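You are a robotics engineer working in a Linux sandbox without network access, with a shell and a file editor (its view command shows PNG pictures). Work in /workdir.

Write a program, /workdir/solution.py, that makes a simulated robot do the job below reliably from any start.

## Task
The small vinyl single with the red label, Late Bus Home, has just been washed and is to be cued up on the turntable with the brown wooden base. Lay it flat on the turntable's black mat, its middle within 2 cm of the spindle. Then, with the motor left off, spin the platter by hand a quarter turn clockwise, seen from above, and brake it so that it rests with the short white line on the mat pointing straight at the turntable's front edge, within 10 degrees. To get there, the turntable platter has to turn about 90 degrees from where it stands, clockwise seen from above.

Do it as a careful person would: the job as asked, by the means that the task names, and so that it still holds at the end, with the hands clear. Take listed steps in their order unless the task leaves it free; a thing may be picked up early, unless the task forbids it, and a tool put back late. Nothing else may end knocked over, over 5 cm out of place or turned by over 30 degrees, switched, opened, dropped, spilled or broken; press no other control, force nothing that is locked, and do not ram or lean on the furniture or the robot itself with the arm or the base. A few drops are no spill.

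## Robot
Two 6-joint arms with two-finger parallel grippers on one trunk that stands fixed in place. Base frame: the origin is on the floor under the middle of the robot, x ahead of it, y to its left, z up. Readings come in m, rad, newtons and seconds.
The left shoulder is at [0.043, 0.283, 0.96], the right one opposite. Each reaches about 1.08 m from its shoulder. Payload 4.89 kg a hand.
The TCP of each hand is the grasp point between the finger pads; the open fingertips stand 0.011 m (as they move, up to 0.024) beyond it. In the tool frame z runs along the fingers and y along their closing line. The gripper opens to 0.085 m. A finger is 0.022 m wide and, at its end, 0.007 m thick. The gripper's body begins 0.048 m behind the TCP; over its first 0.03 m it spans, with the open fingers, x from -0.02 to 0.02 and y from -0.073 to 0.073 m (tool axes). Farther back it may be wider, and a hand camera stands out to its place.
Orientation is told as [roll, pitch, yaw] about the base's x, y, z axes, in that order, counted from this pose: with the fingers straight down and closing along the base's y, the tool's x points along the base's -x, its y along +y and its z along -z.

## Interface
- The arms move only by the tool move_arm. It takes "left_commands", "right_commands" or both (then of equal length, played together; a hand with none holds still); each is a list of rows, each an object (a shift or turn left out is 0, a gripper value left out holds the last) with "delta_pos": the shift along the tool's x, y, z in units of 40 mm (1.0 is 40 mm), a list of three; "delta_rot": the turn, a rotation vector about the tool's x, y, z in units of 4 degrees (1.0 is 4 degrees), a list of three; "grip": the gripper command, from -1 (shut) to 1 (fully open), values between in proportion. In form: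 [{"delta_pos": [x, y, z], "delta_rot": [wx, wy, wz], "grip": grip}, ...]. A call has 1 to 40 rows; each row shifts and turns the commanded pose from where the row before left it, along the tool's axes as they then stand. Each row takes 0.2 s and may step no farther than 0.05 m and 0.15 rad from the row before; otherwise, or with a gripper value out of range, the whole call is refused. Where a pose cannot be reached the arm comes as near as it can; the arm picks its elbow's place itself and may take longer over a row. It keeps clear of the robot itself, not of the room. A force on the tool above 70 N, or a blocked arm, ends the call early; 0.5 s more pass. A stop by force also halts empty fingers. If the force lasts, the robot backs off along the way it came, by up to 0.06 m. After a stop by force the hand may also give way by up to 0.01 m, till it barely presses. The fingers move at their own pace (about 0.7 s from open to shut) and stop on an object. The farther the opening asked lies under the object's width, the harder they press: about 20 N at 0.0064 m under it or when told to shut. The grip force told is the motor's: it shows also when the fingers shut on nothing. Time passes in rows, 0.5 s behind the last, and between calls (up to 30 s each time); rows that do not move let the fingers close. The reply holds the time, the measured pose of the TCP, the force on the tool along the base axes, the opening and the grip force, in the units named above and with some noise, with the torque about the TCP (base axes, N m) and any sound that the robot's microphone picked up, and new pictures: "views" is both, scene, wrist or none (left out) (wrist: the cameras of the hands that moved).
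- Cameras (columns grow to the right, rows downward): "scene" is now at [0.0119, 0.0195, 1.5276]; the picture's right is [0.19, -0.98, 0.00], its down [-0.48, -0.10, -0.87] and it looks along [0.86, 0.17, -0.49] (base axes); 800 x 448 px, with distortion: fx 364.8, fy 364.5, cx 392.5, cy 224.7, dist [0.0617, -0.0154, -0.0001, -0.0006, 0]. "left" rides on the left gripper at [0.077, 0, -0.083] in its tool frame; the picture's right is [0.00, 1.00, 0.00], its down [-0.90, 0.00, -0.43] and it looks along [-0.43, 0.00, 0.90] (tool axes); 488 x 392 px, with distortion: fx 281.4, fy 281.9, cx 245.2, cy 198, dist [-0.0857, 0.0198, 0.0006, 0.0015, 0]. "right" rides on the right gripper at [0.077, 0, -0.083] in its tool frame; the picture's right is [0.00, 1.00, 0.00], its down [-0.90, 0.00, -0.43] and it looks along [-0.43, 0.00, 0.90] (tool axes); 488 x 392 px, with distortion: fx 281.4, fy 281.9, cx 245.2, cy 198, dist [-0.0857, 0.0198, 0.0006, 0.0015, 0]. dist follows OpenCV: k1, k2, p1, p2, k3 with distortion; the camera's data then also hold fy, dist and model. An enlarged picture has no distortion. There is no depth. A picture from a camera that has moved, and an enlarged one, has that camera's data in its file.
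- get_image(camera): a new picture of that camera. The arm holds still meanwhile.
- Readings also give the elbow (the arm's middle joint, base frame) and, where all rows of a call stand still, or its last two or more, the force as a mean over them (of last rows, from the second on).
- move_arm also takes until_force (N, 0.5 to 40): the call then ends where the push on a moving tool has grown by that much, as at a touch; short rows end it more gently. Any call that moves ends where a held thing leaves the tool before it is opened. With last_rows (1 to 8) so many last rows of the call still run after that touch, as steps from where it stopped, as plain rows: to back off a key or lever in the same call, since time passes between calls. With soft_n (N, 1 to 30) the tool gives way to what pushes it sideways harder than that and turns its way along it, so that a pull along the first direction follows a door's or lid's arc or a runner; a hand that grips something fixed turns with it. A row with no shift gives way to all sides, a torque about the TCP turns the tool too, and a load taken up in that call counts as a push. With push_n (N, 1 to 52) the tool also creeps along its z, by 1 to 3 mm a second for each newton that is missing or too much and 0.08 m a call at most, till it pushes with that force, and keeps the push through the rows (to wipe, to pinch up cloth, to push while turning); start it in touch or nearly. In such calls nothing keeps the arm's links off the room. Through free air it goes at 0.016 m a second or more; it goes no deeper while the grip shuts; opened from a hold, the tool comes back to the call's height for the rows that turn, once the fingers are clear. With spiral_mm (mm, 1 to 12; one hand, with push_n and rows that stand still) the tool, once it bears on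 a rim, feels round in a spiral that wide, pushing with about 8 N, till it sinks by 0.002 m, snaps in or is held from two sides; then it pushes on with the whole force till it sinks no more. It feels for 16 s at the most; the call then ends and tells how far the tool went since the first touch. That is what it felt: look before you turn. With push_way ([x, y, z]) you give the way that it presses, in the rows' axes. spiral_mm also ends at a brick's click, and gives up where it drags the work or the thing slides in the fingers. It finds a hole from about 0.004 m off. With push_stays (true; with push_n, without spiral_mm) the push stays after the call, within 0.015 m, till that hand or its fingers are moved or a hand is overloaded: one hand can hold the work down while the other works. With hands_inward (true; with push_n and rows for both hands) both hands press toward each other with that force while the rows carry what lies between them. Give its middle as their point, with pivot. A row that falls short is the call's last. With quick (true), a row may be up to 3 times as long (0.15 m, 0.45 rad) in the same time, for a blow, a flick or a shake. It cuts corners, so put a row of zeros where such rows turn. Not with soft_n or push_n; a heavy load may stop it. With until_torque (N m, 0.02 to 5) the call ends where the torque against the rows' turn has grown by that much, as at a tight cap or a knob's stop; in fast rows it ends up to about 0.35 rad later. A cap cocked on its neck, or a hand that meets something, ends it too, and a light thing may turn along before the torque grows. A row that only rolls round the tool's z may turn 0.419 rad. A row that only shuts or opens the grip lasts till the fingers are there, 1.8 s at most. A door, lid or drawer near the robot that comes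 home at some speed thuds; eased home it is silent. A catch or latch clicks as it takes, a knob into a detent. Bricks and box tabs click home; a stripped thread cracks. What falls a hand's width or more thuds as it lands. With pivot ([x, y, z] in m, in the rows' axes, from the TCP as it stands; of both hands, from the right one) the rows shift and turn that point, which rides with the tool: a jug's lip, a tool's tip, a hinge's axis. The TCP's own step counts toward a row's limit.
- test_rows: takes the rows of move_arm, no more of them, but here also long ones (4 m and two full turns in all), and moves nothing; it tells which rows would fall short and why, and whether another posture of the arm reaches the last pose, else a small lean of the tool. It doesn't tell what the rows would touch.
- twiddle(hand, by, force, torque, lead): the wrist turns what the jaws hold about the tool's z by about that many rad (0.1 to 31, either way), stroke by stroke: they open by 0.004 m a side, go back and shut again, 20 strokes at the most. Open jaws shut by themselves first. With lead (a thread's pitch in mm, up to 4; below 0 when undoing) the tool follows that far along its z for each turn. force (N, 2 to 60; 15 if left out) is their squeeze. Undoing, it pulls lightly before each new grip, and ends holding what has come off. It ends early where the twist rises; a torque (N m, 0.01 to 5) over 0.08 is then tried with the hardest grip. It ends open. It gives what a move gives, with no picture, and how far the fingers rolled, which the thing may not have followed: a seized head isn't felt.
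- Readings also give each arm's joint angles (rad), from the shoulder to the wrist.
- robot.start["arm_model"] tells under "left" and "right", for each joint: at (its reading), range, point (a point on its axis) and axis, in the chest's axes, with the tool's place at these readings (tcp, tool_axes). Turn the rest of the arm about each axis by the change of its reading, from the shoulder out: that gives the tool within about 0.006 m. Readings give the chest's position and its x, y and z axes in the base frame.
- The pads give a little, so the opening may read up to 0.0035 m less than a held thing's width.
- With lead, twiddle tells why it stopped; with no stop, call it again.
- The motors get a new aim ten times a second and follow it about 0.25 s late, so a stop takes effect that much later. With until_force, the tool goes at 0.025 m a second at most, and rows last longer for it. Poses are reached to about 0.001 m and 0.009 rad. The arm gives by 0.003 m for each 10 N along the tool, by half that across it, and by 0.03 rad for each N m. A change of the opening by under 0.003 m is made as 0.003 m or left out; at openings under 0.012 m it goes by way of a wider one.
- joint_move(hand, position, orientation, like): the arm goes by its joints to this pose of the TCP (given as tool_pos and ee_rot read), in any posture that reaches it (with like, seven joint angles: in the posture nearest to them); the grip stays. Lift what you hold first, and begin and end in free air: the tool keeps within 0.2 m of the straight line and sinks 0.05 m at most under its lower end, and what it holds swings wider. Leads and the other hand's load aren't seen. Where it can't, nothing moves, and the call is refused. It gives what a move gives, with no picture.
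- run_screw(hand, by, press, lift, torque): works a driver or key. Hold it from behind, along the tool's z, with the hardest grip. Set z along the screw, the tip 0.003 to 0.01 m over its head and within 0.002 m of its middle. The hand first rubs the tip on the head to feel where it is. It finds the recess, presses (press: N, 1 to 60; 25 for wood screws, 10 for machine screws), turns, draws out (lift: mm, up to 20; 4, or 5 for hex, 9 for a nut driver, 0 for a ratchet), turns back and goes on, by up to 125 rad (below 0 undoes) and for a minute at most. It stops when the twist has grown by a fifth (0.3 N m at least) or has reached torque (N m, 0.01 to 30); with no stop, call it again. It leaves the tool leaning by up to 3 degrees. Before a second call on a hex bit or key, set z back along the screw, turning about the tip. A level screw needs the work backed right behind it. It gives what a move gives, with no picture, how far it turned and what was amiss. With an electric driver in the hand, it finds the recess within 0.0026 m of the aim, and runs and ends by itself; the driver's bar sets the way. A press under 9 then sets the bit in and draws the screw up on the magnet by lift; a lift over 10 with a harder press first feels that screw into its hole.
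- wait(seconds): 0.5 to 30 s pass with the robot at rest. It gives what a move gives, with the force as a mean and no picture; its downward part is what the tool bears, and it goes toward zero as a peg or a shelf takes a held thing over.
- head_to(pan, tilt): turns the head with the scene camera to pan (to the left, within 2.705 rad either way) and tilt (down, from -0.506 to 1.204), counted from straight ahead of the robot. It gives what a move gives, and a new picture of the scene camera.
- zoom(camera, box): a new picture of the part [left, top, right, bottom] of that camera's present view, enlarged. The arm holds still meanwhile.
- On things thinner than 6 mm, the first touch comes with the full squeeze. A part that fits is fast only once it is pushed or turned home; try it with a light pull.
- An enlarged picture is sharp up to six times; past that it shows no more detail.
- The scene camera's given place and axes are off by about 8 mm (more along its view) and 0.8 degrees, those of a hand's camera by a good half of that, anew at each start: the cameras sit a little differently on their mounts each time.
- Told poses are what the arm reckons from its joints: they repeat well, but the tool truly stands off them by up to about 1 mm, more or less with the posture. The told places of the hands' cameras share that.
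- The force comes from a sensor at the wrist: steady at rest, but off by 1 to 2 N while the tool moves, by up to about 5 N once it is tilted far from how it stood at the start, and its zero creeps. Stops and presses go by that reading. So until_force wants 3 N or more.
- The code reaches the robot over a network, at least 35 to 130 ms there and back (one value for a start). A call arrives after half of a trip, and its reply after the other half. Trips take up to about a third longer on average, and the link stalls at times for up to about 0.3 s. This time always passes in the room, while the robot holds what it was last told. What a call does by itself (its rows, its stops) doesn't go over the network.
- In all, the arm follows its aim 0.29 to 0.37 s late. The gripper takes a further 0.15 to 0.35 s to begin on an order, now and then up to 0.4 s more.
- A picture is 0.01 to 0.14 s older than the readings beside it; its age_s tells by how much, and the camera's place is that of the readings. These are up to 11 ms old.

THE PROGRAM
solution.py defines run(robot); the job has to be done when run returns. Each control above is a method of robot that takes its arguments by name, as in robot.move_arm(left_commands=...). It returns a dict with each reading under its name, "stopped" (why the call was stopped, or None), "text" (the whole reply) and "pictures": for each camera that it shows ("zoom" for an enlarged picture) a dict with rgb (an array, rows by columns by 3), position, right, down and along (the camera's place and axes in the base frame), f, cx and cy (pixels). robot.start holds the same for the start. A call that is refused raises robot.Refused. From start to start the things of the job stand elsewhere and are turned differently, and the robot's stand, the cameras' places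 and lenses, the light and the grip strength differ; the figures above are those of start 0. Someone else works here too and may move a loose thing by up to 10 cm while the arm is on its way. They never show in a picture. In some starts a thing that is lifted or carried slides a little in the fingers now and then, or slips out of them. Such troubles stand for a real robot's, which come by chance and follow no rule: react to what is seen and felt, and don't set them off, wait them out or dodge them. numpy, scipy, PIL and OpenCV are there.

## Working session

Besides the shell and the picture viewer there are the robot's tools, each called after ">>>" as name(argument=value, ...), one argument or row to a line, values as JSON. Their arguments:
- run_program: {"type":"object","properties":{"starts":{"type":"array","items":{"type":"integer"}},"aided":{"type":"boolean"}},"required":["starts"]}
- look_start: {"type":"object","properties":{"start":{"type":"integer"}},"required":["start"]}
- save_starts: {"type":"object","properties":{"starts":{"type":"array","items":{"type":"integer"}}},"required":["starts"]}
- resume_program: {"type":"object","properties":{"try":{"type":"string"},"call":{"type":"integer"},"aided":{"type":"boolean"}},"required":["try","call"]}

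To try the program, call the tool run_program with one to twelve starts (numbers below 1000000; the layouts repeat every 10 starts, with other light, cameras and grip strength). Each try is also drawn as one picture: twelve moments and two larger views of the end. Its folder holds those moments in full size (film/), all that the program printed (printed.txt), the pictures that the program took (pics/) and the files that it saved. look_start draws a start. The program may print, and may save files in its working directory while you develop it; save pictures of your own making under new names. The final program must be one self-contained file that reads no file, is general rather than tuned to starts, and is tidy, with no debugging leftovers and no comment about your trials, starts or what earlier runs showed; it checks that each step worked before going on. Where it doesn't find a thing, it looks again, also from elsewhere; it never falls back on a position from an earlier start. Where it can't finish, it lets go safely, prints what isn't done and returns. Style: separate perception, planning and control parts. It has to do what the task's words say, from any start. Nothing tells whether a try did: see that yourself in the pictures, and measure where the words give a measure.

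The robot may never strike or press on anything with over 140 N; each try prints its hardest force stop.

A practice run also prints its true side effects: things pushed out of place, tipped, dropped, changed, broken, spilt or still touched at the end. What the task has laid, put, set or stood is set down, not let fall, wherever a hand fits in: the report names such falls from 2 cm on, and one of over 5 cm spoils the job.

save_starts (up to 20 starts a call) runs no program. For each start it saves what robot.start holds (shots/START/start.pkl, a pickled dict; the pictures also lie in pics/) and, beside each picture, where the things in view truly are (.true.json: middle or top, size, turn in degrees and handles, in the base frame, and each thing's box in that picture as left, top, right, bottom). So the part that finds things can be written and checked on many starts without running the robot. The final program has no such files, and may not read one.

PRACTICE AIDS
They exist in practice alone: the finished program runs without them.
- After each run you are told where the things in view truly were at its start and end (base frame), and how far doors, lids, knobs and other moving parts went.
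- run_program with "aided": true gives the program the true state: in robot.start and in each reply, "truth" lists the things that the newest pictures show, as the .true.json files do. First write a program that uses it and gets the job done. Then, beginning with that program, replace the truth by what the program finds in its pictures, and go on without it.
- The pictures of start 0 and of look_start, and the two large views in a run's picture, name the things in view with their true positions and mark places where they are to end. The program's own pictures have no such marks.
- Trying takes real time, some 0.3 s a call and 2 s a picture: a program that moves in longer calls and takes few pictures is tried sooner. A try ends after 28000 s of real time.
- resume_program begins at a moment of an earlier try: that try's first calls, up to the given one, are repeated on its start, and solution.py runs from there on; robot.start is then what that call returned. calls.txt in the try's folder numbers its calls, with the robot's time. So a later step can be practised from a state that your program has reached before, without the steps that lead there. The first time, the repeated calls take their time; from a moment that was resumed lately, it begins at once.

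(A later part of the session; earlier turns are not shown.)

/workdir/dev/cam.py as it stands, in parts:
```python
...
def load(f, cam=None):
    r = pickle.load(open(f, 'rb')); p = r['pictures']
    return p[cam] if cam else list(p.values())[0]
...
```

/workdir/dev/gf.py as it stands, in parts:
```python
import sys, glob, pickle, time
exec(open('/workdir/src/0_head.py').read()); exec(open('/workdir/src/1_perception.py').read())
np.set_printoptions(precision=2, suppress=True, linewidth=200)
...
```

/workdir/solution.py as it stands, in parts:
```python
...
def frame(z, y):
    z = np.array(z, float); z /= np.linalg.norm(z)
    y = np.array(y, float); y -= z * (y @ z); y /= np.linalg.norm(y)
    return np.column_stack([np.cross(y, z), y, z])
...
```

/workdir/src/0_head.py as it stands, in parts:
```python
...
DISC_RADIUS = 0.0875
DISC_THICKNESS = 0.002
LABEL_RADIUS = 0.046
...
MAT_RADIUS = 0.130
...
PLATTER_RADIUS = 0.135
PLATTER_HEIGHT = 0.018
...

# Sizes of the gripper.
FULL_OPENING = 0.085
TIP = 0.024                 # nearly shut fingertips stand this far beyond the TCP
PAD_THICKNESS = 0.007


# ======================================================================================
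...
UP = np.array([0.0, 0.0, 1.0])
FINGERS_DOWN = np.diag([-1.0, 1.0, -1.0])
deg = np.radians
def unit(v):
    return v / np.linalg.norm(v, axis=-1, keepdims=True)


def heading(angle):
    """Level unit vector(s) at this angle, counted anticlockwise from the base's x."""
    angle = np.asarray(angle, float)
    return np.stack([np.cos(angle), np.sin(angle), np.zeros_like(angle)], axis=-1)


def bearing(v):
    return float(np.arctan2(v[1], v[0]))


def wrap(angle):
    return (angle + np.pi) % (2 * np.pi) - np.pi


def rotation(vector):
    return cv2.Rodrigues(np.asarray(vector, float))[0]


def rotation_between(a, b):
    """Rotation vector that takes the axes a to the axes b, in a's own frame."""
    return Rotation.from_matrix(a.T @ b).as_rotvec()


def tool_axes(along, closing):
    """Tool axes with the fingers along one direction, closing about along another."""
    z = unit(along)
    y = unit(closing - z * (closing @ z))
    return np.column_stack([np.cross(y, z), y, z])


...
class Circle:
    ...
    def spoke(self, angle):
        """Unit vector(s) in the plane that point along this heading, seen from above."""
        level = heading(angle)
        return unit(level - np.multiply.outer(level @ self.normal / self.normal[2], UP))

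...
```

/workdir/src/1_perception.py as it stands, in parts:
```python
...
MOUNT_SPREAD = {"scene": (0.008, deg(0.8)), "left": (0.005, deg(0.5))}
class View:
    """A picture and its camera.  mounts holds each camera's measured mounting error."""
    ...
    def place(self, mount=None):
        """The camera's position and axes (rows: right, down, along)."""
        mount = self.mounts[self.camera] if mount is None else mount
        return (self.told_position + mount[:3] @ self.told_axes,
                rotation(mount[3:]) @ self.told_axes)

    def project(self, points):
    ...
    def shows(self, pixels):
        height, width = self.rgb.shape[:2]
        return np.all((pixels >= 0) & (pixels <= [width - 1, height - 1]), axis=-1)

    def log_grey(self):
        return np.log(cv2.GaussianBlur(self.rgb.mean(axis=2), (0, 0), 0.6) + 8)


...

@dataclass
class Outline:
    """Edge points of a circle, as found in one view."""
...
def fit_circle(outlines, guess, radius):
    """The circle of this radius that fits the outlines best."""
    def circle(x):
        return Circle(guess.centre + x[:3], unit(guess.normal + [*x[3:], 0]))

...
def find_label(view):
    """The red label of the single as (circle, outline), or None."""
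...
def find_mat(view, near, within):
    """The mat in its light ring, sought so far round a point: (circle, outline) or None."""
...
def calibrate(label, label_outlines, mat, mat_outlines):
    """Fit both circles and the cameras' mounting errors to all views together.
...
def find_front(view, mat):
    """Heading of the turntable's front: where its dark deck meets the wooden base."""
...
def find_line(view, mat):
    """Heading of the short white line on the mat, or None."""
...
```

```bash
cd /workdir && python3 - <<'EOF'
p='src/0_head.py'; s=open(p).read()
s=s.replace('''# Sizes of the gripper.
FULL_OPENING = 0.085
TIP = 0.024                 # nearly shut fingertips stand this far beyond the TCP
PAD_THICKNESS = 0.007
''','''# Sizes of the gripper.
FULL_OPENING = 0.085
TIP = 0.024                 # nearly shut fingertips stand this far beyond the TCP
FINGER_WIDTH = 0.022
HAND_CAMERA = np.array([0.077, 0.0, -0.083])
''')
s=s.replace('''@dataclass
class Circle:''','''def dipped(along, normal, dip):
    """Tool axes that dip by this angle into a plane, the +y finger being the lower one."""
    return tool_axes(np.cos(dip) * along - np.sin(dip) * normal, -normal)


@dataclass
class Pose:
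    """The TCP's position and the tool's axes (columns)."""
    position: np.ndarray
    axes: np.ndarray

    def shifted(self, by):
        return Pose(self.position + by, self.axes)


def steps_along(start, goals, step, turn):
    """Poses from start (left out) through the goals, at most step and turn apart."""
    poses = []
    for goal in goals:
        shift, twist = goal.position - start.position, rotation_between(start.axes, goal.axes)
        count = int(np.ceil(max(np.linalg.norm(shift) / step, np.linalg.norm(twist) / turn, 1)))
        poses += [Pose(start.position + share * shift, start.axes @ rotation(share * twist))
                  for share in np.arange(1, count + 1) / count]
        start = goal
    return poses


@dataclass
class Circle:''')
s=s.rstrip('\n')+'\n\n\n'
open(p,'w').write(s)

p='src/1_perception.py'; s=open(p).read()
s=s.replace('''    def log_grey(self):''','''    def onto_plane(self, point, origin, normal):
        """Slide a point along its line of sight into a plane that it is known to lie in."""
        position = self.place()[0]
        sight = point - position
        return position + sight * ((origin - position) @ normal) / (sight @ normal)

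    def log_grey(self):''')
s=s.rstrip('\n')+'\n\n\n'
open(p,'w').write(s)
EOF
cat > src/2_planning.py <<'EOF'
# ======================================================================================
# Planning
# ======================================================================================

ENTRY_OPENING = 0.022
RELEASE_OPENING = 0.016
GRIP_DEPTH = 0.034          # how far the rim goes in between the pads
LAY_SLOPE = deg(25)
CARRY_HEIGHT = 0.110        # of the single's middle over the mat
STROKE_RADIUS = 0.112       # on the bare mat, outside the single

# The shapes of the two machines and what flanks them, as upright blocks: middle x and y,
# half-length, half-width, rounding, top.  x runs to the back and y to the left, counted
# from the middle of the machine's platter top.
WASHER_SHAPE = [
    (-0.020, -0.030, 0.140, 0.150, 0.000, -0.015),      # deck
    (0.000, 0.000, 0.000, 0.000, 0.043, 0.000),         # platter
    (0.000, 0.000, 0.000, 0.000, 0.012, 0.013),         # cone
    (-0.125, 0.028, 0.015, 0.073, 0.003, 0.003),        # switches
    (0.000, -0.135, 0.070, 0.010, 0.000, 0.022),        # wand
    (0.040, -0.135, 0.000, 0.000, 0.014, 0.045),        # wand's post
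    (0.080, 0.093, 0.020, 0.023, 0.000, 0.060),         # bottle
    (-0.050, 0.430, 0.100, 0.265, 0.000, -0.027),       # machines to the left
]
TURNTABLE_SHAPE = [
    (-0.005, -0.039, 0.165, 0.206, 0.000, -PLATTER_HEIGHT),     # deck
    (0.000, 0.000, 0.000, 0.000, PLATTER_RADIUS, 0.000),        # platter
    (0.000, 0.000, 0.000, 0.000, 0.012, 0.013),         # spindle
    (-0.135, 0.140, 0.000, 0.000, 0.016, -0.002),       # motor switch
    (-0.135, -0.140, 0.000, 0.000, 0.016, -0.002),      # speed switch
    (0.025, -0.200, 0.105, 0.020, 0.000, 0.060),        # tone arm
    (0.000, -0.550, 0.200, 0.250, 0.000, 0.090),        # machine to the right
    (0.000, 0.000, 3.000, 3.000, 0.000, -0.094),        # bench top
    (1.230, 0.000, 1.000, 3.000, 0.000, 2.000),         # shelves
]


class Bench:
    """What stands on the bench, placed by the single's first seat and by the mat."""

    def __init__(self, washer, mat, front):
        self.axes = np.array([-heading(front), -heading(front + np.pi / 2), UP])
        blocks = []
        for origin, shape in ((washer, WASHER_SHAPE), (mat, TURNTABLE_SHAPE)):
            x, y, z = self.axes @ origin
            blocks += [np.add(block, (x, y, 0, 0, 0, z)) for block in shape]
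        self.blocks = np.array(blocks)

    def distance(self, points):
        """Each point's distance from the nearest block; below zero inside one."""
        local = (points @ self.axes.T)[:, None]
        beside = np.abs(local[..., :2] - self.blocks[:, :2]) - self.blocks[:, 2:4]
        beside = (np.linalg.norm(np.maximum(beside, 0), axis=-1)
                  + np.minimum(beside.max(axis=-1), 0) - self.blocks[:, 4])
        above = local[..., 2] - self.blocks[:, 5]
        outside = np.hypot(np.maximum(beside, 0), np.maximum(above, 0))
        return (outside + np.minimum(np.maximum(beside, above), 0)).min(axis=1)


def gripper_balls(opening):
    """Balls (x, y, z, radius in the tool frame) that together cover the gripper."""
    finger = [(0.0, 0.007, 0.0), (0.0065, 0.011, 0.0), (0.010, 0.013, 0.0), (0.020, 0.013, 0.0),
              (0.030, 0.013, 0.0), (0.038, 0.013, 0.0), (0.049, 0.023, 0.009),
              (0.070, 0.036, 0.011), (0.090, 0.052, 0.013)]
    balls = [(x, side * (opening / 2 + out), TIP - back, radius) for back, out, radius in finger
             for side in (-1, 1) for x in (-FINGER_WIDTH / 2, 0, FINGER_WIDTH / 2)]
    balls += [(0, 0, z, 0.048) for z in (-0.09, -0.13, -0.17, -0.21)]
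    return np.array(balls + [(0.080, 0, -0.095, 0.034)])


class Arm:
    """One arm's kinematics, to tell beforehand whether a path is in reach and clear."""

    def __init__(self, start, side):
        self.model = {key: np.array(value) for key, value in start["arm_model"][side].items()}
        self.chest = Pose(np.array(start["chest position"]), np.array(start["chest axes"]).T)

    def forward(self, angles):
        """The tool's pose, and a point and the axis of each joint."""
        turn, shift, points, axes = self.chest.axes, self.chest.position, [], []
        model = self.model
        for point, axis, change in zip(model["point"], model["axis"], angles - model["at"]):
            points.append(turn @ point + shift)
            axes.append(turn @ axis)
            turn = turn @ rotation(axis * change)
            shift = points[-1] - turn @ point
        pose = Pose(turn @ model["tcp"] + shift, turn @ model["tool_axes"].T)
        return pose, np.array(points), np.array(axes)

    def solve(self, goal, angles):
        """Joint angles near the given ones that reach the goal with ease, or None."""
        for _ in range(20):
            pose, points, axes = self.forward(angles)
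            error = np.r_[goal.position - pose.position,
                          pose.axes @ rotation_between(pose.axes, goal.axes)]
            if np.abs(error).max() < 2e-4:
                low, high = self.model["range"].T
                free = (np.minimum(angles - low, high - angles) > 0.08) | (low == high)
                return angles if free.all() and abs(np.sin(angles[5])) > 0.12 else None
            jacobian = np.vstack([np.cross(axes, pose.position - points).T, axes.T])
            change = jacobian.T @ np.linalg.solve(jacobian @ jacobian.T + 1e-5 * np.eye(6), error)
            angles = angles + change * min(1.0, 0.2 / np.abs(change).max())
        return None

    def room(self, bench, angles, goals, opening):
        """The least room that arm and hand have on this path; -inf if out of reach."""
        balls, least = gripper_balls(opening), np.inf
        for pose in steps_along(self.forward(angles)[0], goals, 0.03, 0.12):
            angles = self.solve(pose, angles)
            if angles is None:
                return -np.inf
            _, joints, axes = self.forward(angles)
            wrist = pose.position - 0.242 * pose.axes[:, 2]
            links = np.vstack([np.linspace(joints[3], joints[4], 8), joints[5], wrist,
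                               joints[5] + 0.015 * axes[4]])
            hand = pose.position + balls[:, :3] @ pose.axes.T
            least = min(least, np.min(bench.distance(links)) - 0.052,
                        np.min(bench.distance(hand) - balls[:, 3]))
        return least


def look_pose(point, azimuth, dip, distance, jaws_upright):
    """A pose from which the hand's camera sees the point from this distance."""
    along = np.cos(dip) * heading(azimuth) - np.sin(dip) * UP
    axes = tool_axes(along, -UP if jaws_upright else heading(azimuth + np.pi / 2))
    sight = np.array([-np.sin(deg(16)), 0.0, np.cos(deg(16))])
    return Pose(point - axes @ (HAND_CAMERA + distance * sight), axes)


def plan_looks(label, mat):
    """Poses for the left hand's camera from well apart, each with what it is to see."""
    return [("label", look_pose(label.centre, deg(0), deg(85), 0.27, False)),
            ("mat", look_pose(mat.centre, deg(-30), deg(55), 0.36, False)),
            ("mat", look_pose(mat.centre, deg(-70), deg(50), 0.36, True)),
            ("label", look_pose(label.centre, deg(-60), deg(55), 0.27, True)),
            ("label", look_pose(label.centre, deg(-90), deg(35), 0.27, True))]


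def on_pad(point, depth, axes, opening):
    """The pose that has this point on the lower finger's pad, so far in from its tip."""
    return Pose(point + (depth - TIP) * axes[:, 2] - opening / 2 * axes[:, 1], axes)


def swung(pivot, along, normal, length, angle):
    """Where the near edge gets to when it is raised by this angle about a far pivot."""
    return pivot + length * (np.sin(angle) * normal - np.cos(angle) * along)


@dataclass
class Pick:
    approach: list          # down to over a spot just outside the rim
    dive: list              # the lower fingertip sinks below the rim
    scoop: list             # it slides in under the rim
    level: list             # it raises the rim until the single lies along the pads

    @property
    def poses(self):
        return self.approach + self.dive + self.scoop + self.level


def plan_pick(bench, label, azimuth, dip):
    """Take the single by its rim, the fingers pointing this way and dipping this much."""
    normal, along = label.normal, label.spoke(azimuth)
    rim = label.centre - DISC_THICKNESS * normal - DISC_RADIUS * along
    slope = dip - deg(11)
    entry, grip = dipped(along, normal, dip), dipped(along, normal, slope)

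    spokes = Circle(rim, -grip[:, 1]).spokes(36)
    disc = DISC_RADIUS * grip[:, 2] + np.vstack([r * spokes for r in (0.04, 0.06, DISC_RADIUS)])
    for lever in np.arange(0.125, 2 * DISC_RADIUS + 0.001, 0.005):
        raised = swung(rim + (lever + 0.004) * along, along, normal, lever, slope)
        if bench.distance(raised + disc).min() > -0.002:
            break

    outside = rim - 0.012 * along
    above = on_pad(outside + 0.030 * normal, 0.0, entry, ENTRY_OPENING)
    return Pick(
        approach=[above.shifted(0.05 * UP - 0.03 * along), above],
        dive=[on_pad(outside - 0.0045 * normal, 0.0, entry, ENTRY_OPENING)],
        scoop=[on_pad(rim, 0.0045 / np.sin(dip), entry, ENTRY_OPENING),
               on_pad(rim + (GRIP_DEPTH * np.sin(dip) - 0.0045) * normal + 0.004 * along,
                      GRIP_DEPTH, entry, ENTRY_OPENING)],
        level=[on_pad(raised, GRIP_DEPTH, grip, DISC_THICKNESS)])


def choose_pick(arm, bench, angles, label):
    """The first pick with ample room, else the roomiest that is clear at all, or None."""
    best, most = None, 0.0005
    for azimuth in deg([-90, -75, -60, -45, -30, -15, 0, -100, 15, 30, 45, 60]):
        for dip in deg([25, 32, 20, 40]):
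            pick = plan_pick(bench, label, azimuth, dip)
            room = arm.room(bench, angles, pick.poses, ENTRY_OPENING)
            if room > 0.003:
                return pick
            if room > most:
                best, most = pick, room
    return best


def holding(middle, axes, hold):
    """The pose that has the single's middle here; hold is that middle in the tool frame."""
    return Pose(middle - axes @ hold, axes)


def plan_touchdown(mat, azimuth, hold):
    """The single slopes down to its far edge, which is where it will be when laid flat."""
    axes = dipped(heading(azimuth), UP, LAY_SLOPE)
    far_edge = mat.centre + DISC_RADIUS * heading(azimuth) + 0.002 * UP
    return holding(far_edge - DISC_RADIUS * axes[:, 2], axes, hold)


def plan_release(pose, hold):
    """With the far edge down, lower the near edge on the lower finger and draw that out."""
    along = heading(bearing(pose.axes[:, 2]))
    pivot = pose.position + (hold[2] + DISC_RADIUS) * pose.axes[:, 2] - 0.002 * UP
    held_depth = TIP + DISC_RADIUS - hold[2]
    poses = [on_pad(swung(pivot, along, UP, 2 * DISC_RADIUS, deg(slope)), min(depth, held_depth),
                    dipped(along, UP, deg(dip)), RELEASE_OPENING)
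             for slope, depth, dip in ((20, GRIP_DEPTH, 28), (12, 0.016, 34), (6, 0.010, 39),
                                       (3.6, 0.005, 40))]
    return poses + [poses[-1].shifted(-0.018 * along)]


def plan_carry(pose, mat, azimuth, hold):
    """Up from the pick, level across what lies between, and down to over the mat."""
    hover = plan_touchdown(mat, azimuth, hold).shifted(0.02 * UP)
    height = mat.centre[2] + CARRY_HEIGHT
    start, end = (np.append((p.position + p.axes @ hold)[:2], height) for p in (pose, hover))
    return [holding(start, dipped(heading(bearing(pose.axes[:, 2])), UP, deg(18)), hold),
            holding(end, hover.axes, hold), hover]


def choose_lay(arm, bench, angles, pose, mat, hold):
    """The fingers' heading for the lay that leaves the arm enough room, or None."""
    for azimuth in deg([-90, -75, -60, -45, -30, -15, 0]):
        touchdown = plan_touchdown(mat, azimuth, hold)
        path = plan_carry(pose, mat, azimuth, hold) + [touchdown] + plan_release(touchdown, hold)
        if arm.room(bench, angles, path, RELEASE_OPENING) > 0.0:
            return azimuth
    return None


def upright(tip, yaw):
    """Shut fingers straight down with their tips here, the hand turned by yaw."""
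    return Pose(tip + TIP * UP, rotation(yaw * UP) @ FINGERS_DOWN)


def plan_nudge(label, mat):
    """A fingertip on the mat pushes a single that leans on the spindle until it drops."""
    yaw = bearing(mat.centre - label.centre)
    behind = (DISC_RADIUS + FINGER_WIDTH / 2) * heading(yaw)
    start = np.append(label.centre[:2], mat.centre[2]) - behind - 0.006 * heading(yaw)
    return [upright(tip, wrap(2 * yaw) / 2) for tip in (start, mat.centre - behind)]


def plan_stroke(mat, clockwise):
    """An arc on the mat's near side; the hand turns along, so that the tip does not slip."""
    near = bearing(-mat.centre)
    count = int(np.ceil(abs(clockwise) / deg(3)))
    return [upright(mat.centre + STROKE_RADIUS * heading(angle), wrap(angle - np.pi))
            for angle in near + np.linspace(clockwise / 2, -clockwise / 2, count + 1)]


EOF
cat > src/3_control.py <<'EOF'
# ======================================================================================
# Control
# ======================================================================================

PARKED = {"left": Pose(np.array([0.45, 0.48, 1.2]), FINGERS_DOWN),
          "right": Pose(np.array([0.45, -0.48, 1.2]), FINGERS_DOWN)}
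HEAD_SWEEP = [(0.0, 0.6), (0.45, 0.6), (-0.45, 0.6), (0.0, 0.9), (0.9, 0.7), (-0.9, 0.7)]
ATTEMPTS = 8
STILL = {"delta_pos": [0, 0, 0], "delta_rot": [0, 0, 0]}


class Setback(Exception):
    """A step did not work out."""


class Hand:
    """One arm and its gripper.  aim is the pose last asked for, pose the one measured."""

    def __init__(self, robot, side):
        self.robot, self.side = robot, side
        self.arm = Arm(robot.start, side)
        self.reply = robot.start
        self.aim = self.pose

    def reading(self, name):
        return np.asarray(self.reply[f"{self.side}_{name}"], float)

    @property
    def pose(self):
        axes = Rotation.from_euler("xyz", self.reading("ee_rot")).as_matrix() @ FINGERS_DOWN
        return Pose(self.reading("tool_pos"), axes)

    @property
    def angles(self):
        return self.reading("joint angles")

    @property
    def holds_single(self):
        return 0.0008 < self.reading("width") < 0.006 and self.reading("finger_force") > 3

    def send(self, rows, **options):
        try:
            self.reply = self.robot.move_arm(**{f"{self.side}_commands": rows}, **options)
        except self.robot.Refused as refusal:
            self.aim = self.pose
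            raise Setback(f"the {self.side} arm refused a move: {refusal}") from refusal

    def follow(self, goals, step=0.04, turn=0.12, rest=0, **options):
        """Go through the goals.  False if the move was stopped on the way."""
        poses = [self.aim] + steps_along(self.aim, goals, step, turn)
        rows = [{"delta_pos": (a.axes.T @ (b.position - a.position) / 0.04).tolist(),
                 "delta_rot": (rotation_between(a.axes, b.axes) / deg(4)).tolist()}
                for a, b in zip(poses, poses[1:])] + [STILL] * rest
        for first in range(0, len(rows), 40):
            self.send(rows[first:first + 40], **options)
            if self.reply["stopped"]:
                self.aim = self.pose
                return False
        self.aim = poses[-1]
        return True

    def move(self, goals, **options):
        """Go through the goals and make sure that the last one is reached."""
        for tolerance in (0.0025, 0.006):
            if not self.follow(goals, **options):
                raise Setback(f"the {self.side} hand was stopped: {self.reply['stopped']}")
            if (np.linalg.norm(self.pose.position - self.aim.position) < tolerance and
                    np.linalg.norm(rotation_between(self.pose.axes, self.aim.axes)) < 0.03):
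                return
            self.aim, goals = self.pose, goals[-1:]
        raise Setback(f"the {self.side} hand fell short of its goal")

    def open_to(self, opening):
        self.send([{"grip": 2 * opening / FULL_OPENING - 1}])

    def room(self, bench, goals, opening):
        return self.arm.room(bench, self.angles, goals, opening)

    def park(self):
        """Back away along the fingers and rise, then go to the side, out of the view."""
        goals = [PARKED[self.side]]
        if self.aim.position[2] < PARKED[self.side].position[2] - 0.1:
            back = self.aim.shifted(-0.05 * self.aim.axes[:, 2])
            self.move([back], step=0.012)
            goals.insert(0, back.shifted(0.08 * UP))
        self.move(goals)


class Eyes:
    """The head's camera and the left hand's."""

    def __init__(self, robot):
        self.robot = robot
        self.mounts = {camera: np.zeros(6) for camera in MOUNT_SPREAD}
        self.wide = None

    def turn(self, pan, tilt):
        reply = self.robot.head_to(pan=float(pan), tilt=float(tilt))
        self.wide = View(reply["pictures"]["scene"], "scene", self.mounts)
        return self.wide

    def face(self, point):
        sight = point - self.wide.told_position
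        self.turn(bearing(sight), min(np.arccos(unit(sight)[2]) - np.pi / 2, 1.2))

    def zoom(self, middle, half_width):
        size = np.array(self.wide.rgb.shape[1::-1])
        half = np.minimum(half_width / size[0], 0.5) * size
        middle = np.clip(middle, half, size - half)
        box = [int(v) for v in (*(middle - half), *(middle + half))]
        reply = self.robot.zoom(camera="scene", box=box)
        return View(reply["pictures"]["zoom"], "scene", self.mounts)

    def close_up(self, point, half_width):
        """An enlarged picture of the place, at least so many m to either side."""
        distance = np.linalg.norm(point - self.wide.told_position)
        half = half_width * self.wide.f / distance
        if not self.wide.shows(self.wide.project(point) + np.array([[-half], [half]]) * .5).all():
            self.face(point)
        return self.zoom(self.wide.project(point), half)

    def from_hand(self):
        return View(self.robot.get_image(camera="left")["pictures"]["left"], "left", self.mounts)

    def search(self, finder, name):
        """Sweep the room until the finder finds something; gives its circle."""
        for pan, tilt in HEAD_SWEEP:
            wide = self.turn(pan, tilt)
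            found = finder(wide) or finder(self.zoom(wide.matrix[:2, 2], 0.55 * wide.f))
            if found:
                return found[0]
        raise Setback(f"{name} is not to be seen")

    def inspect(self, finder, point, half_width):
        """What the finder finds in a close-up, and that view; looks again if need be."""
        for widening in (1.0, 0.7, 1.5):
            view = self.close_up(point, widening * half_width)
            found = finder(view)
            if found is not None:
                return found, view
            self.face(point)
        return None, view


class Job:
    """The steps of the task, each followed by its check."""

    def __init__(self, robot):
        self.robot = robot
        self.left, self.right = Hand(robot, "left"), Hand(robot, "right")
        self.eyes = Eyes(robot)
        self.label = self.mat = self.front = self.bench = None
        self.first_sight = None     # the label's outline while the single is on the washer
        self.hold = None            # the held single's middle in the tool frame

    # ---- Looking ---------------------------------------------------------------------

    def sight_label(self, point):
        found, _ = self.eyes.inspect(find_label, point, 0.19)
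        if found is None:
            raise Setback("the single is no longer where it was")
        return found

    def sight_mat(self, point):
        found, _ = self.eyes.inspect(lambda view: find_mat(view, point, 0.12), point, 0.28)
        if found is None:
            raise Setback("the turntable's mat is no longer where it was")
        return found

    def measure_front(self):
        self.front, _ = self.eyes.inspect(lambda view: find_front(view, self.mat),
                                          self.mat.centre, 0.32)
        if self.front is None:
            raise Setback("the turntable's wooden front is not to be seen")

    def place_bench(self):
        seat = fit_circle([self.first_sight[1]], self.first_sight[0], LABEL_RADIUS).centre
        if np.linalg.norm(seat - self.label.centre) < 0.008:
            seat = self.label.centre
        self.bench = Bench(seat - DISC_THICKNESS * UP, self.mat.centre, self.front)

    def survey(self):
        """Find the single and the turntable, and measure them from several sides."""
        rough = self.eyes.search(find_label, "the single with the red label")
        self.label, outline = self.sight_label(rough.centre)
        self.first_sight = self.first_sight or (self.label, outline)
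        outlines = {"label": [outline]}
        near = (self.mat or self.label).centre
        rough = (find_mat(self.eyes.wide, near, 0.7) or [None])[0] or self.eyes.search(
            lambda view: find_mat(view, near, 0.7), "the turntable")
        mat, outline = self.sight_mat(rough.centre)
        self.mat, outlines["mat"] = Circle(mat.centre, UP), [outline]
        self.measure_front()
        self.place_bench()

        self.left.open_to(FULL_OPENING)
        finders = {"label": find_label, "mat": lambda v: find_mat(v, self.mat.centre, 0.06)}
        for name, pose in plan_looks(self.label, self.mat):
            if self.left.room(self.bench, [pose], FULL_OPENING) > 0.02:
                self.left.move([pose], rest=2)
                found = finders[name](self.eyes.from_hand())
                outlines[name] += [found[1]] if found else []
        if len(outlines["label"]) < 3:
            raise Setback("the hand's camera does not get to see the single")
        outlines["label"].append(self.sight_label(self.label.centre)[1])

        label, mat, mounts, misfit = calibrate(self.label, outlines["label"],
                                               self.mat, outlines["mat"])
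        if misfit > 1.0:
            raise Setback("the views do not agree; something has moved meanwhile")
        self.label, self.mat = label, mat
        self.eyes.mounts.update(mounts)
        self.place_bench()

    def check_mat(self):
        """Follow the turntable if it has been shifted."""
        mat, outline = self.sight_mat(self.mat.centre)
        centre = outline.view.onto_plane(mat.centre, self.mat.centre, UP)
        if np.linalg.norm(centre - self.mat.centre) > 0.003:
            self.mat = Circle(centre, UP)
            self.measure_front()
            self.place_bench()

    def check_unmoved(self):
        found = find_label(self.eyes.from_hand()) or self.sight_label(self.label.centre)
        centre = found[1].view.onto_plane(found[0].centre, self.label.centre, self.label.normal)
        if np.linalg.norm(centre - self.label.centre) > 0.005:
            raise Setback("the single has moved")

    def measure_hold(self):
        """See where the single sits in the fingers now.  Gives how far it has slid."""
        if not self.left.holds_single:
            raise Setback("the single has slipped out of the fingers")
        pose = self.left.pose
        found, view = self.eyes.inspect(find_label, pose.position + pose.axes @ self.hold, 0.22)
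        if found is None:
            return 0.0
        middle = found[0].centre - DISC_THICKNESS / 2 * found[0].normal
        in_plane = view.onto_plane(middle, pose.position, pose.axes[:, 1])
        if np.linalg.norm(in_plane - middle) > 0.025:
            raise Setback("the single does not lie along the fingers")
        before, self.hold = self.hold, pose.axes.T @ (in_plane - pose.position)
        return np.linalg.norm(self.hold - before)

    def is_laid(self):
        """Whether the single is seen to lie flat round the spindle."""
        found, view = self.eyes.inspect(find_label, self.mat.centre, 0.22)
        if found is None:
            return False
        seat = self.mat.centre + DISC_THICKNESS * UP
        offset = np.linalg.norm(view.onto_plane(found[0].centre, seat, UP) - seat)
        return offset < 0.008 and found[0].tilt < deg(1.2)

    def turn_to_go(self):
        """The clockwise angle from the white line to the turntable's front."""
        line, _ = self.eyes.inspect(lambda view: find_line(view, self.mat), self.mat.centre, 0.24)
        if line is None:
            raise Setback("the white line is not to be seen")
        return wrap(line - self.front)

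    # ---- Laying the single -----------------------------------------------------------

    def pick(self):
        hand = self.left
        pick = choose_pick(hand.arm, self.bench, hand.angles, self.label)
        if pick is None:
            raise Setback("there is no room to get a finger under the single")
        hand.open_to(ENTRY_OPENING)
        hand.move(pick.approach, rest=2)
        self.check_unmoved()
        if not hand.follow(pick.dive, step=0.005, until_force=5):
            if np.linalg.norm(hand.pose.position - pick.dive[-1].position) > 0.003:
                raise Setback("the finger met something beside the single")
        hand.move(pick.scoop, step=0.005, until_force=5)
        hand.move(pick.level, step=0.005, turn=0.05)
        hand.open_to(0.0)
        if not hand.holds_single:
            raise Setback("the fingers shut without the single between them")
        self.hold = np.array([0.0, 0.0, TIP + DISC_RADIUS - GRIP_DEPTH])
        hand.move([hand.aim.shifted(0.03 * UP)], step=0.015)
        self.measure_hold()

    def set_down(self):
        hand = self.left
        self.check_mat()
        azimuth = choose_lay(hand.arm, self.bench, hand.angles, hand.aim, self.mat, self.hold)
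        if azimuth is None:
            raise Setback("the arm has no room to lay the single down")
        rise, across, hover = plan_carry(hand.aim, self.mat, azimuth, self.hold)
        hand.move([rise], step=0.015)
        hand.move([across], step=0.025, turn=0.06)
        hand.move([hover], step=0.012)
        self.measure_hold()
        for _ in range(4):
            touchdown = plan_touchdown(self.mat, azimuth, self.hold)
            hand.move([touchdown.shifted(0.008 * UP), touchdown], step=0.005)
            if self.measure_hold() < 0.0025:
                break
        self.release()

    def release(self):
        hand = self.left
        poses = plan_release(hand.aim, self.hold)
        hand.open_to(RELEASE_OPENING)
        hand.follow(poses, step=0.004, turn=0.04, until_force=8)

    def let_go(self):
        """Set the single down, if it is still held, on what is under it; clear the hands."""
        hand = self.left
        if hand.holds_single and self.hold is not None:
            lowest = hand.aim
            for _ in range(30):
                if hand.room(self.bench, [lowest.shifted(-0.005 * UP)], RELEASE_OPENING) < 0.005:
                    break
                lowest = lowest.shifted(-0.005 * UP)
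            hand.follow([lowest], step=0.004, until_force=3)
            self.release()
        hand.park()
        self.right.park()

    def touch_mat(self, pose):
        """Set the right hand's shut fingertips on the mat.  Gives the shift that it took."""
        hand = self.right
        hand.open_to(0.0)
        hand.move([pose.shifted(0.08 * UP), pose.shifted(0.010 * UP)])
        if hand.follow([pose.shifted(-0.010 * UP)], step=0.002, until_force=4):
            raise Setback("the fingertips did not meet the mat")
        return (hand.pose.position[2] - pose.position[2]) * UP

    def nudge(self):
        hand = self.right
        self.left.park()
        start, end = plan_nudge(self.label, self.mat)
        shift = self.touch_mat(start)
        hand.follow([end.shifted(shift)], step=0.002, until_force=8)
        hand.move([hand.aim.shifted(0.01 * UP + 0.004 * unit(start.position - end.position))],
                  step=0.004)

    def lay_single(self):
        self.survey()
        offset = np.linalg.norm((self.label.centre - self.mat.centre)[:2])
        if offset > MAT_RADIUS - DISC_RADIUS:
            self.pick()
            self.set_down()
        elif not self.is_laid():
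            self.nudge()
        self.let_go()
        if not self.is_laid():
            raise Setback("the single does not lie flat round the spindle")

    # ---- Turning the platter ---------------------------------------------------------

    def stroke(self, clockwise):
        """Lead the platter round with a fingertip, hold it still, and lift off."""
        hand = self.right
        arc = plan_stroke(self.mat, clockwise)
        shift = self.touch_mat(arc[0])
        hand.follow([], rest=3, push_n=6)
        hand.follow([pose.shifted(shift) for pose in arc[1:]], rest=4, push_n=6)
        hand.aim = hand.pose
        hand.move([hand.aim.shifted(0.012 * UP)], step=0.003)
        hand.park()

    def turn_platter(self):
        self.check_mat()
        to_go = self.turn_to_go()
        if abs(to_go) > deg(3):
            self.stroke(np.clip(to_go, -deg(110), deg(110)))
            to_go = self.turn_to_go()
        self.robot.wait(seconds=2)
        if abs(to_go) > deg(3) or abs(self.turn_to_go() - to_go) > deg(1):
            raise Setback("the white line does not rest pointing at the front")

    # ---- The whole -------------------------------------------------------------------

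    def persist(self, step):
        """Try a step until its checks pass, clearing the hands before each attempt."""
        for _ in range(ATTEMPTS):
            try:
                self.let_go()
                step()
                return True
            except Setback as setback:
                print(f"Setback: {setback}.")
        try:
            self.let_go()
        except Setback as setback:
            print(f"The hands are not clear: {setback}.")
        return False


def run(robot):
    job = Job(robot)
    if not job.persist(job.lay_single):
        print("Not done: the single is not laid on the mat, and the platter is not turned.")
    elif not job.persist(job.turn_platter):
        print("Not done: the single is laid, but the white line is not set to the front.")
    elif not job.is_laid():
        print("Not done: the platter is turned, but the single no longer lies flat on it.")
    else:
        print("Done: the single lies on the mat and the white line points at the front.")
EOF
cat src/0_head.py src/1_perception.py src/2_planning.py src/3_control.py > solution.py; python3 -c "import solution"; wc -l solution.py
cat > dev/tplan.py <<'EOF'
import sys, pickle, time
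sys.path.insert(0,'/workdir')
from solution import *
np.set_printoptions(precision=3, suppress=True, linewidth=200)
for s in range(10):
    st=pickle.load(open(f'/workdir/shots/{s}/start.pkl','rb'))
    import json,glob
    T=json.load(open(sorted(glob.glob(f'/workdir/shots/{s}/pics/*scene*.true.json'))[0]))
    T=T if isinstance(T,list) else T.get('things',T)
    def tr(n):
        for t in T:
            if t['name']==n: return t
    C=np.array(tr('vinyl single')['centre'])+[0,0,.001]; S=C+[.01,-.4,-.02]
    label,mat=Circle(C,UP),Circle(S,UP); bench=Bench(C-.002*UP,S,np.pi)
    arm=Arm(st,'left'); q=np.array(st['left_joint angles'])
    def go(q,goals):
        for p in steps_along(arm.forward(q)[0],goals,.03,.12):
            q=arm.solve(p,q)
        return q
    q=go(q,[PARKED['left']]); out=[]
    for n,p in plan_looks(label,mat):
        out.append(arm.room(bench,q,[p],.085)); q=go(q,[p])
    t0=time.time(); pk=plan_pick(bench,label,deg(-90),deg(25)); r=arm.room(bench,q,pk.poses,ENTRY_OPENING)
    q=go(q,pk.poses); hold=np.array([0,0,.079]); pose=pk.level[0].shifted(.03*UP); q=go(q,[pose])
    rr=[]
    for az in deg([-90,-75,-60,-45,-30,0]):
        td=plan_touchdown(mat,az,hold); rr.append(arm.room(bench,q,plan_carry(pose,mat,az,hold)+[td]+plan_release(td,hold),RELEASE_OPENING))
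    print(s,C,np.array(out),'pick %.4f'%r,pk.level[0].position-C,np.array(rr)*1000,'%.1f'%(time.time()-t0))
EOF
python3 dev/tplan.py
```

```text
1074 solution.py
0 [0.8   0.22  0.934] [0.114 0.126 0.134 0.1   0.06 ] pick -0.0000 [0.    0.07  0.027] [2.412 2.412 2.412 2.412 2.412 2.412] 0.1
1 [0.8   0.17  0.934] [0.114 0.126 0.134 0.1   0.06 ] pick -0.0000 [0.    0.07  0.027] [2.412 2.412 2.412 2.412 2.412 2.412] 0.1
2 [0.8   0.22  0.934] [0.114 0.126 0.134 0.1   0.06 ] pick -0.0000 [0.    0.07  0.027] [2.412 2.412 2.412 2.412 2.412 2.412] 0.1
3 [0.8   0.22  0.934] [0.114 0.126 0.134 0.1   0.06 ] pick -0.0000 [0.    0.07  0.027] [2.412 2.412 2.412 2.412 2.412 2.412] 0.1
4 [0.8   0.22  0.934] [0.114 0.126 0.134 0.1   0.06 ] pick -0.0000 [0.    0.07  0.027] [2.412 2.412 2.412 2.412 2.412 2.412] 0.1
5 [0.8   0.22  0.934] [0.114 0.126 0.134 0.1   0.06 ] pick -0.0000 [0.    0.07  0.027] [2.412 2.412 2.412 2.412 2.412 2.412] 0.1
6 [0.8   0.22  0.934] [0.114 0.126 0.134 0.1   0.06 ] pick -0.0000 [0.    0.07  0.027] [2.412 2.412 2.412 2.412 2.412 2.412] 0.1
7 [0.8   0.17  0.934] [0.114 0.126 0.134 0.1   0.06 ] pick -0.0000 [0.    0.07  0.027] [2.412 2.412 2.412 2.412 2.412 2.412] 0.1
8 [0.85  0.17  0.934] [0.114 0.126 0.134 0.1   0.06 ] pick -0.0000 [0.    0.07  0.027] [2.412 2.412 2.412 2.412 2.412 2.412] 0.1
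9 [0.85  0.17  0.934] [0.114 0.126 0.134 0.1   0.06 ] pick -0.0000 [0.    0.07  0.027] [2.412 2.412 2.412 2.412 2.412 2.412] 0.1
```

```bash
cd /workdir && python3 - <<'EOF'
p='src/2_planning.py'; s=open(p).read()
s=s.replace('''              (0.030, 0.013, 0.0), (0.038, 0.013, 0.0), (0.049, 0.023, 0.009),
              (0.070, 0.036, 0.011), (0.090, 0.052, 0.013)]''','''              (0.030, 0.013, 0.0), (0.038, 0.013, 0.0), (0.049, 0.023, 0.007),
              (0.071, 0.036, 0.008), (0.088 + opening / 4, 0.056 - opening / 3, 0.008)]''')
s=s.replace("if room > 0.003:","if room > 0.002:")
open(p,'w').write(s)
EOF
cat > dev/build.sh <<'EOF'
#!/bin/sh
cd /workdir && cat src/0_head.py src/1_perception.py src/2_planning.py src/3_control.py "$@" > solution.py && python3 -c "import solution"
EOF
chmod +x dev/build.sh; dev/build.sh; python3 dev/tplan.py | cut -c1-170 | sed -n '1p;2p;9p'; awk 'length>100' solution.py | wc -l
```

```text
0 [0.8   0.22  0.934] [0.114 0.126 0.134 0.1   0.06 ] pick 0.0029 [0.    0.07  0.027] [2.412 2.412 2.412 2.412 2.412 2.412] 0.2
1 [0.8   0.17  0.934] [0.114 0.126 0.134 0.1   0.06 ] pick 0.0029 [0.    0.07  0.027] [2.412 2.412 2.412 2.412 2.412 2.412] 0.2
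8 [0.85  0.17  0.934] [0.114 0.126 0.134 0.1   0.06 ] pick 0.0029 [0.    0.07  0.027] [2.412 2.412 2.412 2.412 2.412 2.412] 0.2
0
```

>>> run_program(
  starts=[100,101,108],
)

```text
start 100: the program ran to its end; ended at 89 s after 57 calls; force stops 0; side effects: none; picture: runs/008_start100/film.png
truly, at the start (base frame, m): vinyl single middle [0.8, 0.22, 0.933], turned 180.0 degrees; turntable mat top [0.81, -0.18, 0.914], turned -90.0 degrees; turntable platter middle [0.81, -0.18, 0.906], turned to 0.0 degrees (shut 0.0, open 360.0); washer motor switch middle [0.675, 0.31, 0.922], turned to -7.0 degrees (shut -7.0, open 7.0); washer vacuum switch middle [0.675, 0.25, 0.922], turned to -7.0 degrees (shut -7.0, open 7.0); fluid pump button middle [0.678, 0.19, 0.923], slid to -0.0 (shut 0.0, open 0.008); duplicator rewind button middle [0.689, 0.41, 0.898], slid to -0.0 (shut 0.0, open 0.003); copy start button middle [0.689, 0.445, 0.898], slid to -0.0 (shut 0.0, open 0.003); washer platter middle [0.8, 0.22, 0.926], turned to 0.0 degrees (shut 0.0, open 360.0); velvet lip middle [0.768, 0.085, 0.937], slid to -0.0 (shut 0.0, open 0.003); record washer middle [0.78, 0.19, 0.905], turned -90.0 degrees; suction wand middle [0.819, 0.085, 0.947], turned to 0.0 degrees (shut 0.0, open 72.0); cassette duplicator middle [0.75, 0.52, 0.858], turned -90.0 degrees; turntable motor switch middle [0.675, -0.04, 0.902], turned to -7.0 degrees (shut -7.0, open 7.0); duplicator power switch middle [0.687, 0.625, 0.9], turned to -7.0 degrees (shut -7.0, open 7.0); turntable speed switch middle [0.675, -0.32, 0.902], turned to -7.0 degrees (shut -7.0, open 7.0)
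truly, at the end (base frame, m): vinyl single middle [0.811, -0.181, 0.915], turned 90.0 degrees; turntable mat top [0.81, -0.18, 0.914], turned 180.0 degrees; turntable platter middle [0.81, -0.18, 0.906], turned to 90.5 degrees (shut 0.0, open 360.0); record level knob middle [0.698, -0.545, 0.967], turned to 135.0 degrees (shut 0.0, open 270.0); copy start button middle [0.689, 0.445, 0.898], slid to -0.0 (shut 0.0, open 0.003); tape machine rewind button middle [0.7, -0.665, 0.962], slid to -0.0 (shut 0.0, open 0.003); duplicator rewind button middle [0.689, 0.41, 0.898], slid to -0.0 (shut 0.0, open 0.003); washer motor switch middle [0.675, 0.31, 0.922], turned to -7.0 degrees (shut -7.0, open 7.0); turntable speed switch middle [0.675, -0.32, 0.902], turned to -7.0 degrees (shut -7.0, open 7.0); duplicator power switch middle [0.687, 0.625, 0.9], turned to -7.0 degrees (shut -7.0, open 7.0); tape machine fast forward button middle [0.7, -0.711, 0.962], slid to -0.0 (shut 0.0, open 0.003); washer vacuum switch middle [0.675, 0.25, 0.922], turned to -7.0 degrees (shut -7.0, open 7.0); tape machine play button middle [0.7, -0.757, 0.962], slid to -0.0 (shut 0.0, open 0.003)
truly, parts that move: turntable platter turns from 0 (shut) to 360 (open) degrees: 0 at the start, 0 to 90.5 on the way, 90.5 at the end; washer motor switch turns from -7 (shut) to 7 (open) degrees: -7 at the start, -7 to -7 on the way, -7 at the end; washer vacuum switch turns from -7 (shut) to 7 (open) degrees: -7 at the start, -7 to -7 on the way, -7 at the end; fluid pump button slides from 0 (shut) to 8 (open) mm: -0 at the start, -0 to -0 on the way, -0 at the end; duplicator rewind button slides from 0 (shut) to 3 (open) mm: -0 at the start, -0 to -0 on the way, -0 at the end; copy start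 button slides from 0 (shut) to 3 (open) mm: -0 at the start, -0 to -0 on the way, -0 at the end; washer platter turns from 0 (shut) to 360 (open) degrees: 0 at the start, 0 to 0 on the way, 0 at the end; velvet lip slides from 0 (shut) to 3 (open) mm: -0 at the start, -0 to -0 on the way, -0 at the end
Done: the single lies on the mat and the white line points at the front.

start 101: the program ran to its end; ended at 91 s after 59 calls; force stops 0; side effects: none; picture: runs/008_start101/film.png
truly, at the start (base frame, m): vinyl single middle [0.8, 0.17, 0.933], turned 180.0 degrees; turntable mat top [0.81, -0.23, 0.914], turned -90.0 degrees; turntable platter middle [0.81, -0.23, 0.906], turned to 0.0 degrees (shut 0.0, open 360.0); turntable speed switch middle [0.675, -0.37, 0.902], turned to -7.0 degrees (shut -7.0, open 7.0); fluid pump button middle [0.678, 0.14, 0.923], slid to -0.0 (shut 0.0, open 0.008); washer vacuum switch middle [0.675, 0.2, 0.922], turned to -7.0 degrees (shut -7.0, open 7.0); washer motor switch middle [0.675, 0.26, 0.922], turned to -7.0 degrees (shut -7.0, open 7.0); turntable motor switch middle [0.675, -0.09, 0.902], turned to -7.0 degrees (shut -7.0, open 7.0); velvet lip middle [0.768, 0.035, 0.937], slid to -0.0 (shut 0.0, open 0.003)
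truly, at the end (base frame, m): vinyl single middle [0.811, -0.231, 0.915], turned 90.0 degrees; turntable mat top [0.81, -0.23, 0.914], turned -180.0 degrees; turntable platter middle [0.81, -0.23, 0.906], turned to 89.7 degrees (shut 0.0, open 360.0); record level knob middle [0.698, -0.595, 0.967], turned to 135.0 degrees (shut 0.0, open 270.0); turntable speed switch middle [0.675, -0.37, 0.902], turned to -7.0 degrees (shut -7.0, open 7.0); duplicator power switch middle [0.687, 0.575, 0.9], turned to -7.0 degrees (shut -7.0, open 7.0); copy start button middle [0.689, 0.395, 0.898], slid to -0.0 (shut 0.0, open 0.003); duplicator rewind button middle [0.689, 0.36, 0.898], slid to -0.0 (shut 0.0, open 0.003); tape machine rewind button middle [0.7, -0.715, 0.962], slid to -0.0 (shut 0.0, open 0.003); washer motor switch middle [0.675, 0.26, 0.922], turned to -7.0 degrees (shut -7.0, open 7.0); erase button middle [0.68, 0.69, 0.888], slid to -0.0 (shut 0.0, open 0.003); tape machine fast forward button middle [0.7, -0.761, 0.962], slid to -0.0 (shut 0.0, open 0.003)
truly, parts that move: turntable platter turns from 0 (shut) to 360 (open) degrees: 0 at the start, -0.2 to 89.8 on the way, 89.7 at the end; turntable speed switch turns from -7 (shut) to 7 (open) degrees: -7 at the start, -7 to -7 on the way, -7 at the end; fluid pump button slides from 0 (shut) to 8 (open) mm: -0 at the start, -0 to -0 on the way, -0 at the end; washer vacuum switch turns from -7 (shut) to 7 (open) degrees: -7 at the start, -7 to -7 on the way, -7 at the end; washer motor switch turns from -7 (shut) to 7 (open) degrees: -7 at the start, -7 to -7 on the way, -7 at the end; turntable motor switch turns from -7 (shut) to 7 (open) degrees: -7 at the start, -7 to -7 on the way, -7 at the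 end; velvet lip slides from 0 (shut) to 3 (open) mm: -0 at the start, -0 to -0 on the way, -0 at the end; duplicator power switch turns from -7 (shut) to 7 (open) degrees: -7 at the start, -7 to -7 on the way, -7 at the end
Done: the single lies on the mat and the white line points at the front.

start 108: the program ran to its end; ended at 89 s after 57 calls; force stops 0; side effects: none; picture: runs/008_start108/film.png
truly, at the start (base frame, m): vinyl single middle [0.85, 0.17, 0.933], turned -180.0 degrees; turntable mat top [0.86, -0.23, 0.914], turned -90.0 degrees; turntable platter middle [0.86, -0.23, 0.906], turned to 0.0 degrees (shut 0.0, open 360.0); washer vacuum switch middle [0.725, 0.2, 0.922], turned to -7.0 degrees (shut -7.0, open 7.0); washer motor switch middle [0.725, 0.26, 0.922], turned to -7.0 degrees (shut -7.0, open 7.0); fluid pump button middle [0.728, 0.14, 0.923], slid to -0.0 (shut 0.0, open 0.008); duplicator rewind button middle [0.739, 0.36, 0.898], slid to -0.0 (shut 0.0, open 0.003); copy start button middle [0.739, 0.395, 0.898], slid to -0.0 (shut 0.0, open 0.003); washer platter middle [0.85, 0.17, 0.926], turned to 0.0 degrees (shut 0.0, open 360.0); velvet lip middle [0.818, 0.035, 0.937], slid to -0.0 (shut 0.0, open 0.003); turntable motor switch middle [0.725, -0.09, 0.902], turned to -7.0 degrees (shut -7.0, open 7.0); record washer middle [0.83, 0.14, 0.905], turned -90.0 degrees
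truly, at the end (base frame, m): vinyl single middle [0.861, -0.229, 0.915], turned 91.0 degrees; turntable mat top [0.86, -0.23, 0.914], turned -179.0 degrees; turntable platter middle [0.86, -0.23, 0.906], turned to 89.1 degrees (shut 0.0, open 360.0); record level knob middle [0.748, -0.595, 0.967], turned to 135.0 degrees (shut 0.0, open 270.0); turntable speed switch middle [0.725, -0.37, 0.902], turned to -7.0 degrees (shut -7.0, open 7.0); duplicator power switch middle [0.737, 0.575, 0.9], turned to -7.0 degrees (shut -7.0, open 7.0); copy start button middle [0.739, 0.395, 0.898], slid to -0.0 (shut 0.0, open 0.003); duplicator rewind button middle [0.739, 0.36, 0.898], slid to -0.0 (shut 0.0, open 0.003)
truly, parts that move: turntable platter turns from 0 (shut) to 360 (open) degrees: 0 at the start, -0.1 to 89.1 on the way, 89.1 at the end; washer vacuum switch turns from -7 (shut) to 7 (open) degrees: -7 at the start, -7 to -7 on the way, -7 at the end; washer motor switch turns from -7 (shut) to 7 (open) degrees: -7 at the start, -7 to -7 on the way, -7 at the end; fluid pump button slides from 0 (shut) to 8 (open) mm: -0 at the start, -0 to -0 on the way, -0 at the end; duplicator rewind button slides from 0 (shut) to 3 (open) mm: -0 at the start, -0 to -0 on the way, -0 at the end; copy start button slides from 0 (shut) to 3 (open) mm: -0 at the start, -0 to -0 on the way, -0 at the end; washer platter turns from 0 (shut) to 360 (open) degrees: 0 at the start, 0 to 0.1 on the way, 0.1 at the end; velvet lip slides from 0 (shut) to 3 (open) mm: -0 at the start, -0 to -0 on the way, -0 at the end
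Done: the single lies on the mat and the white line points at the front.
```

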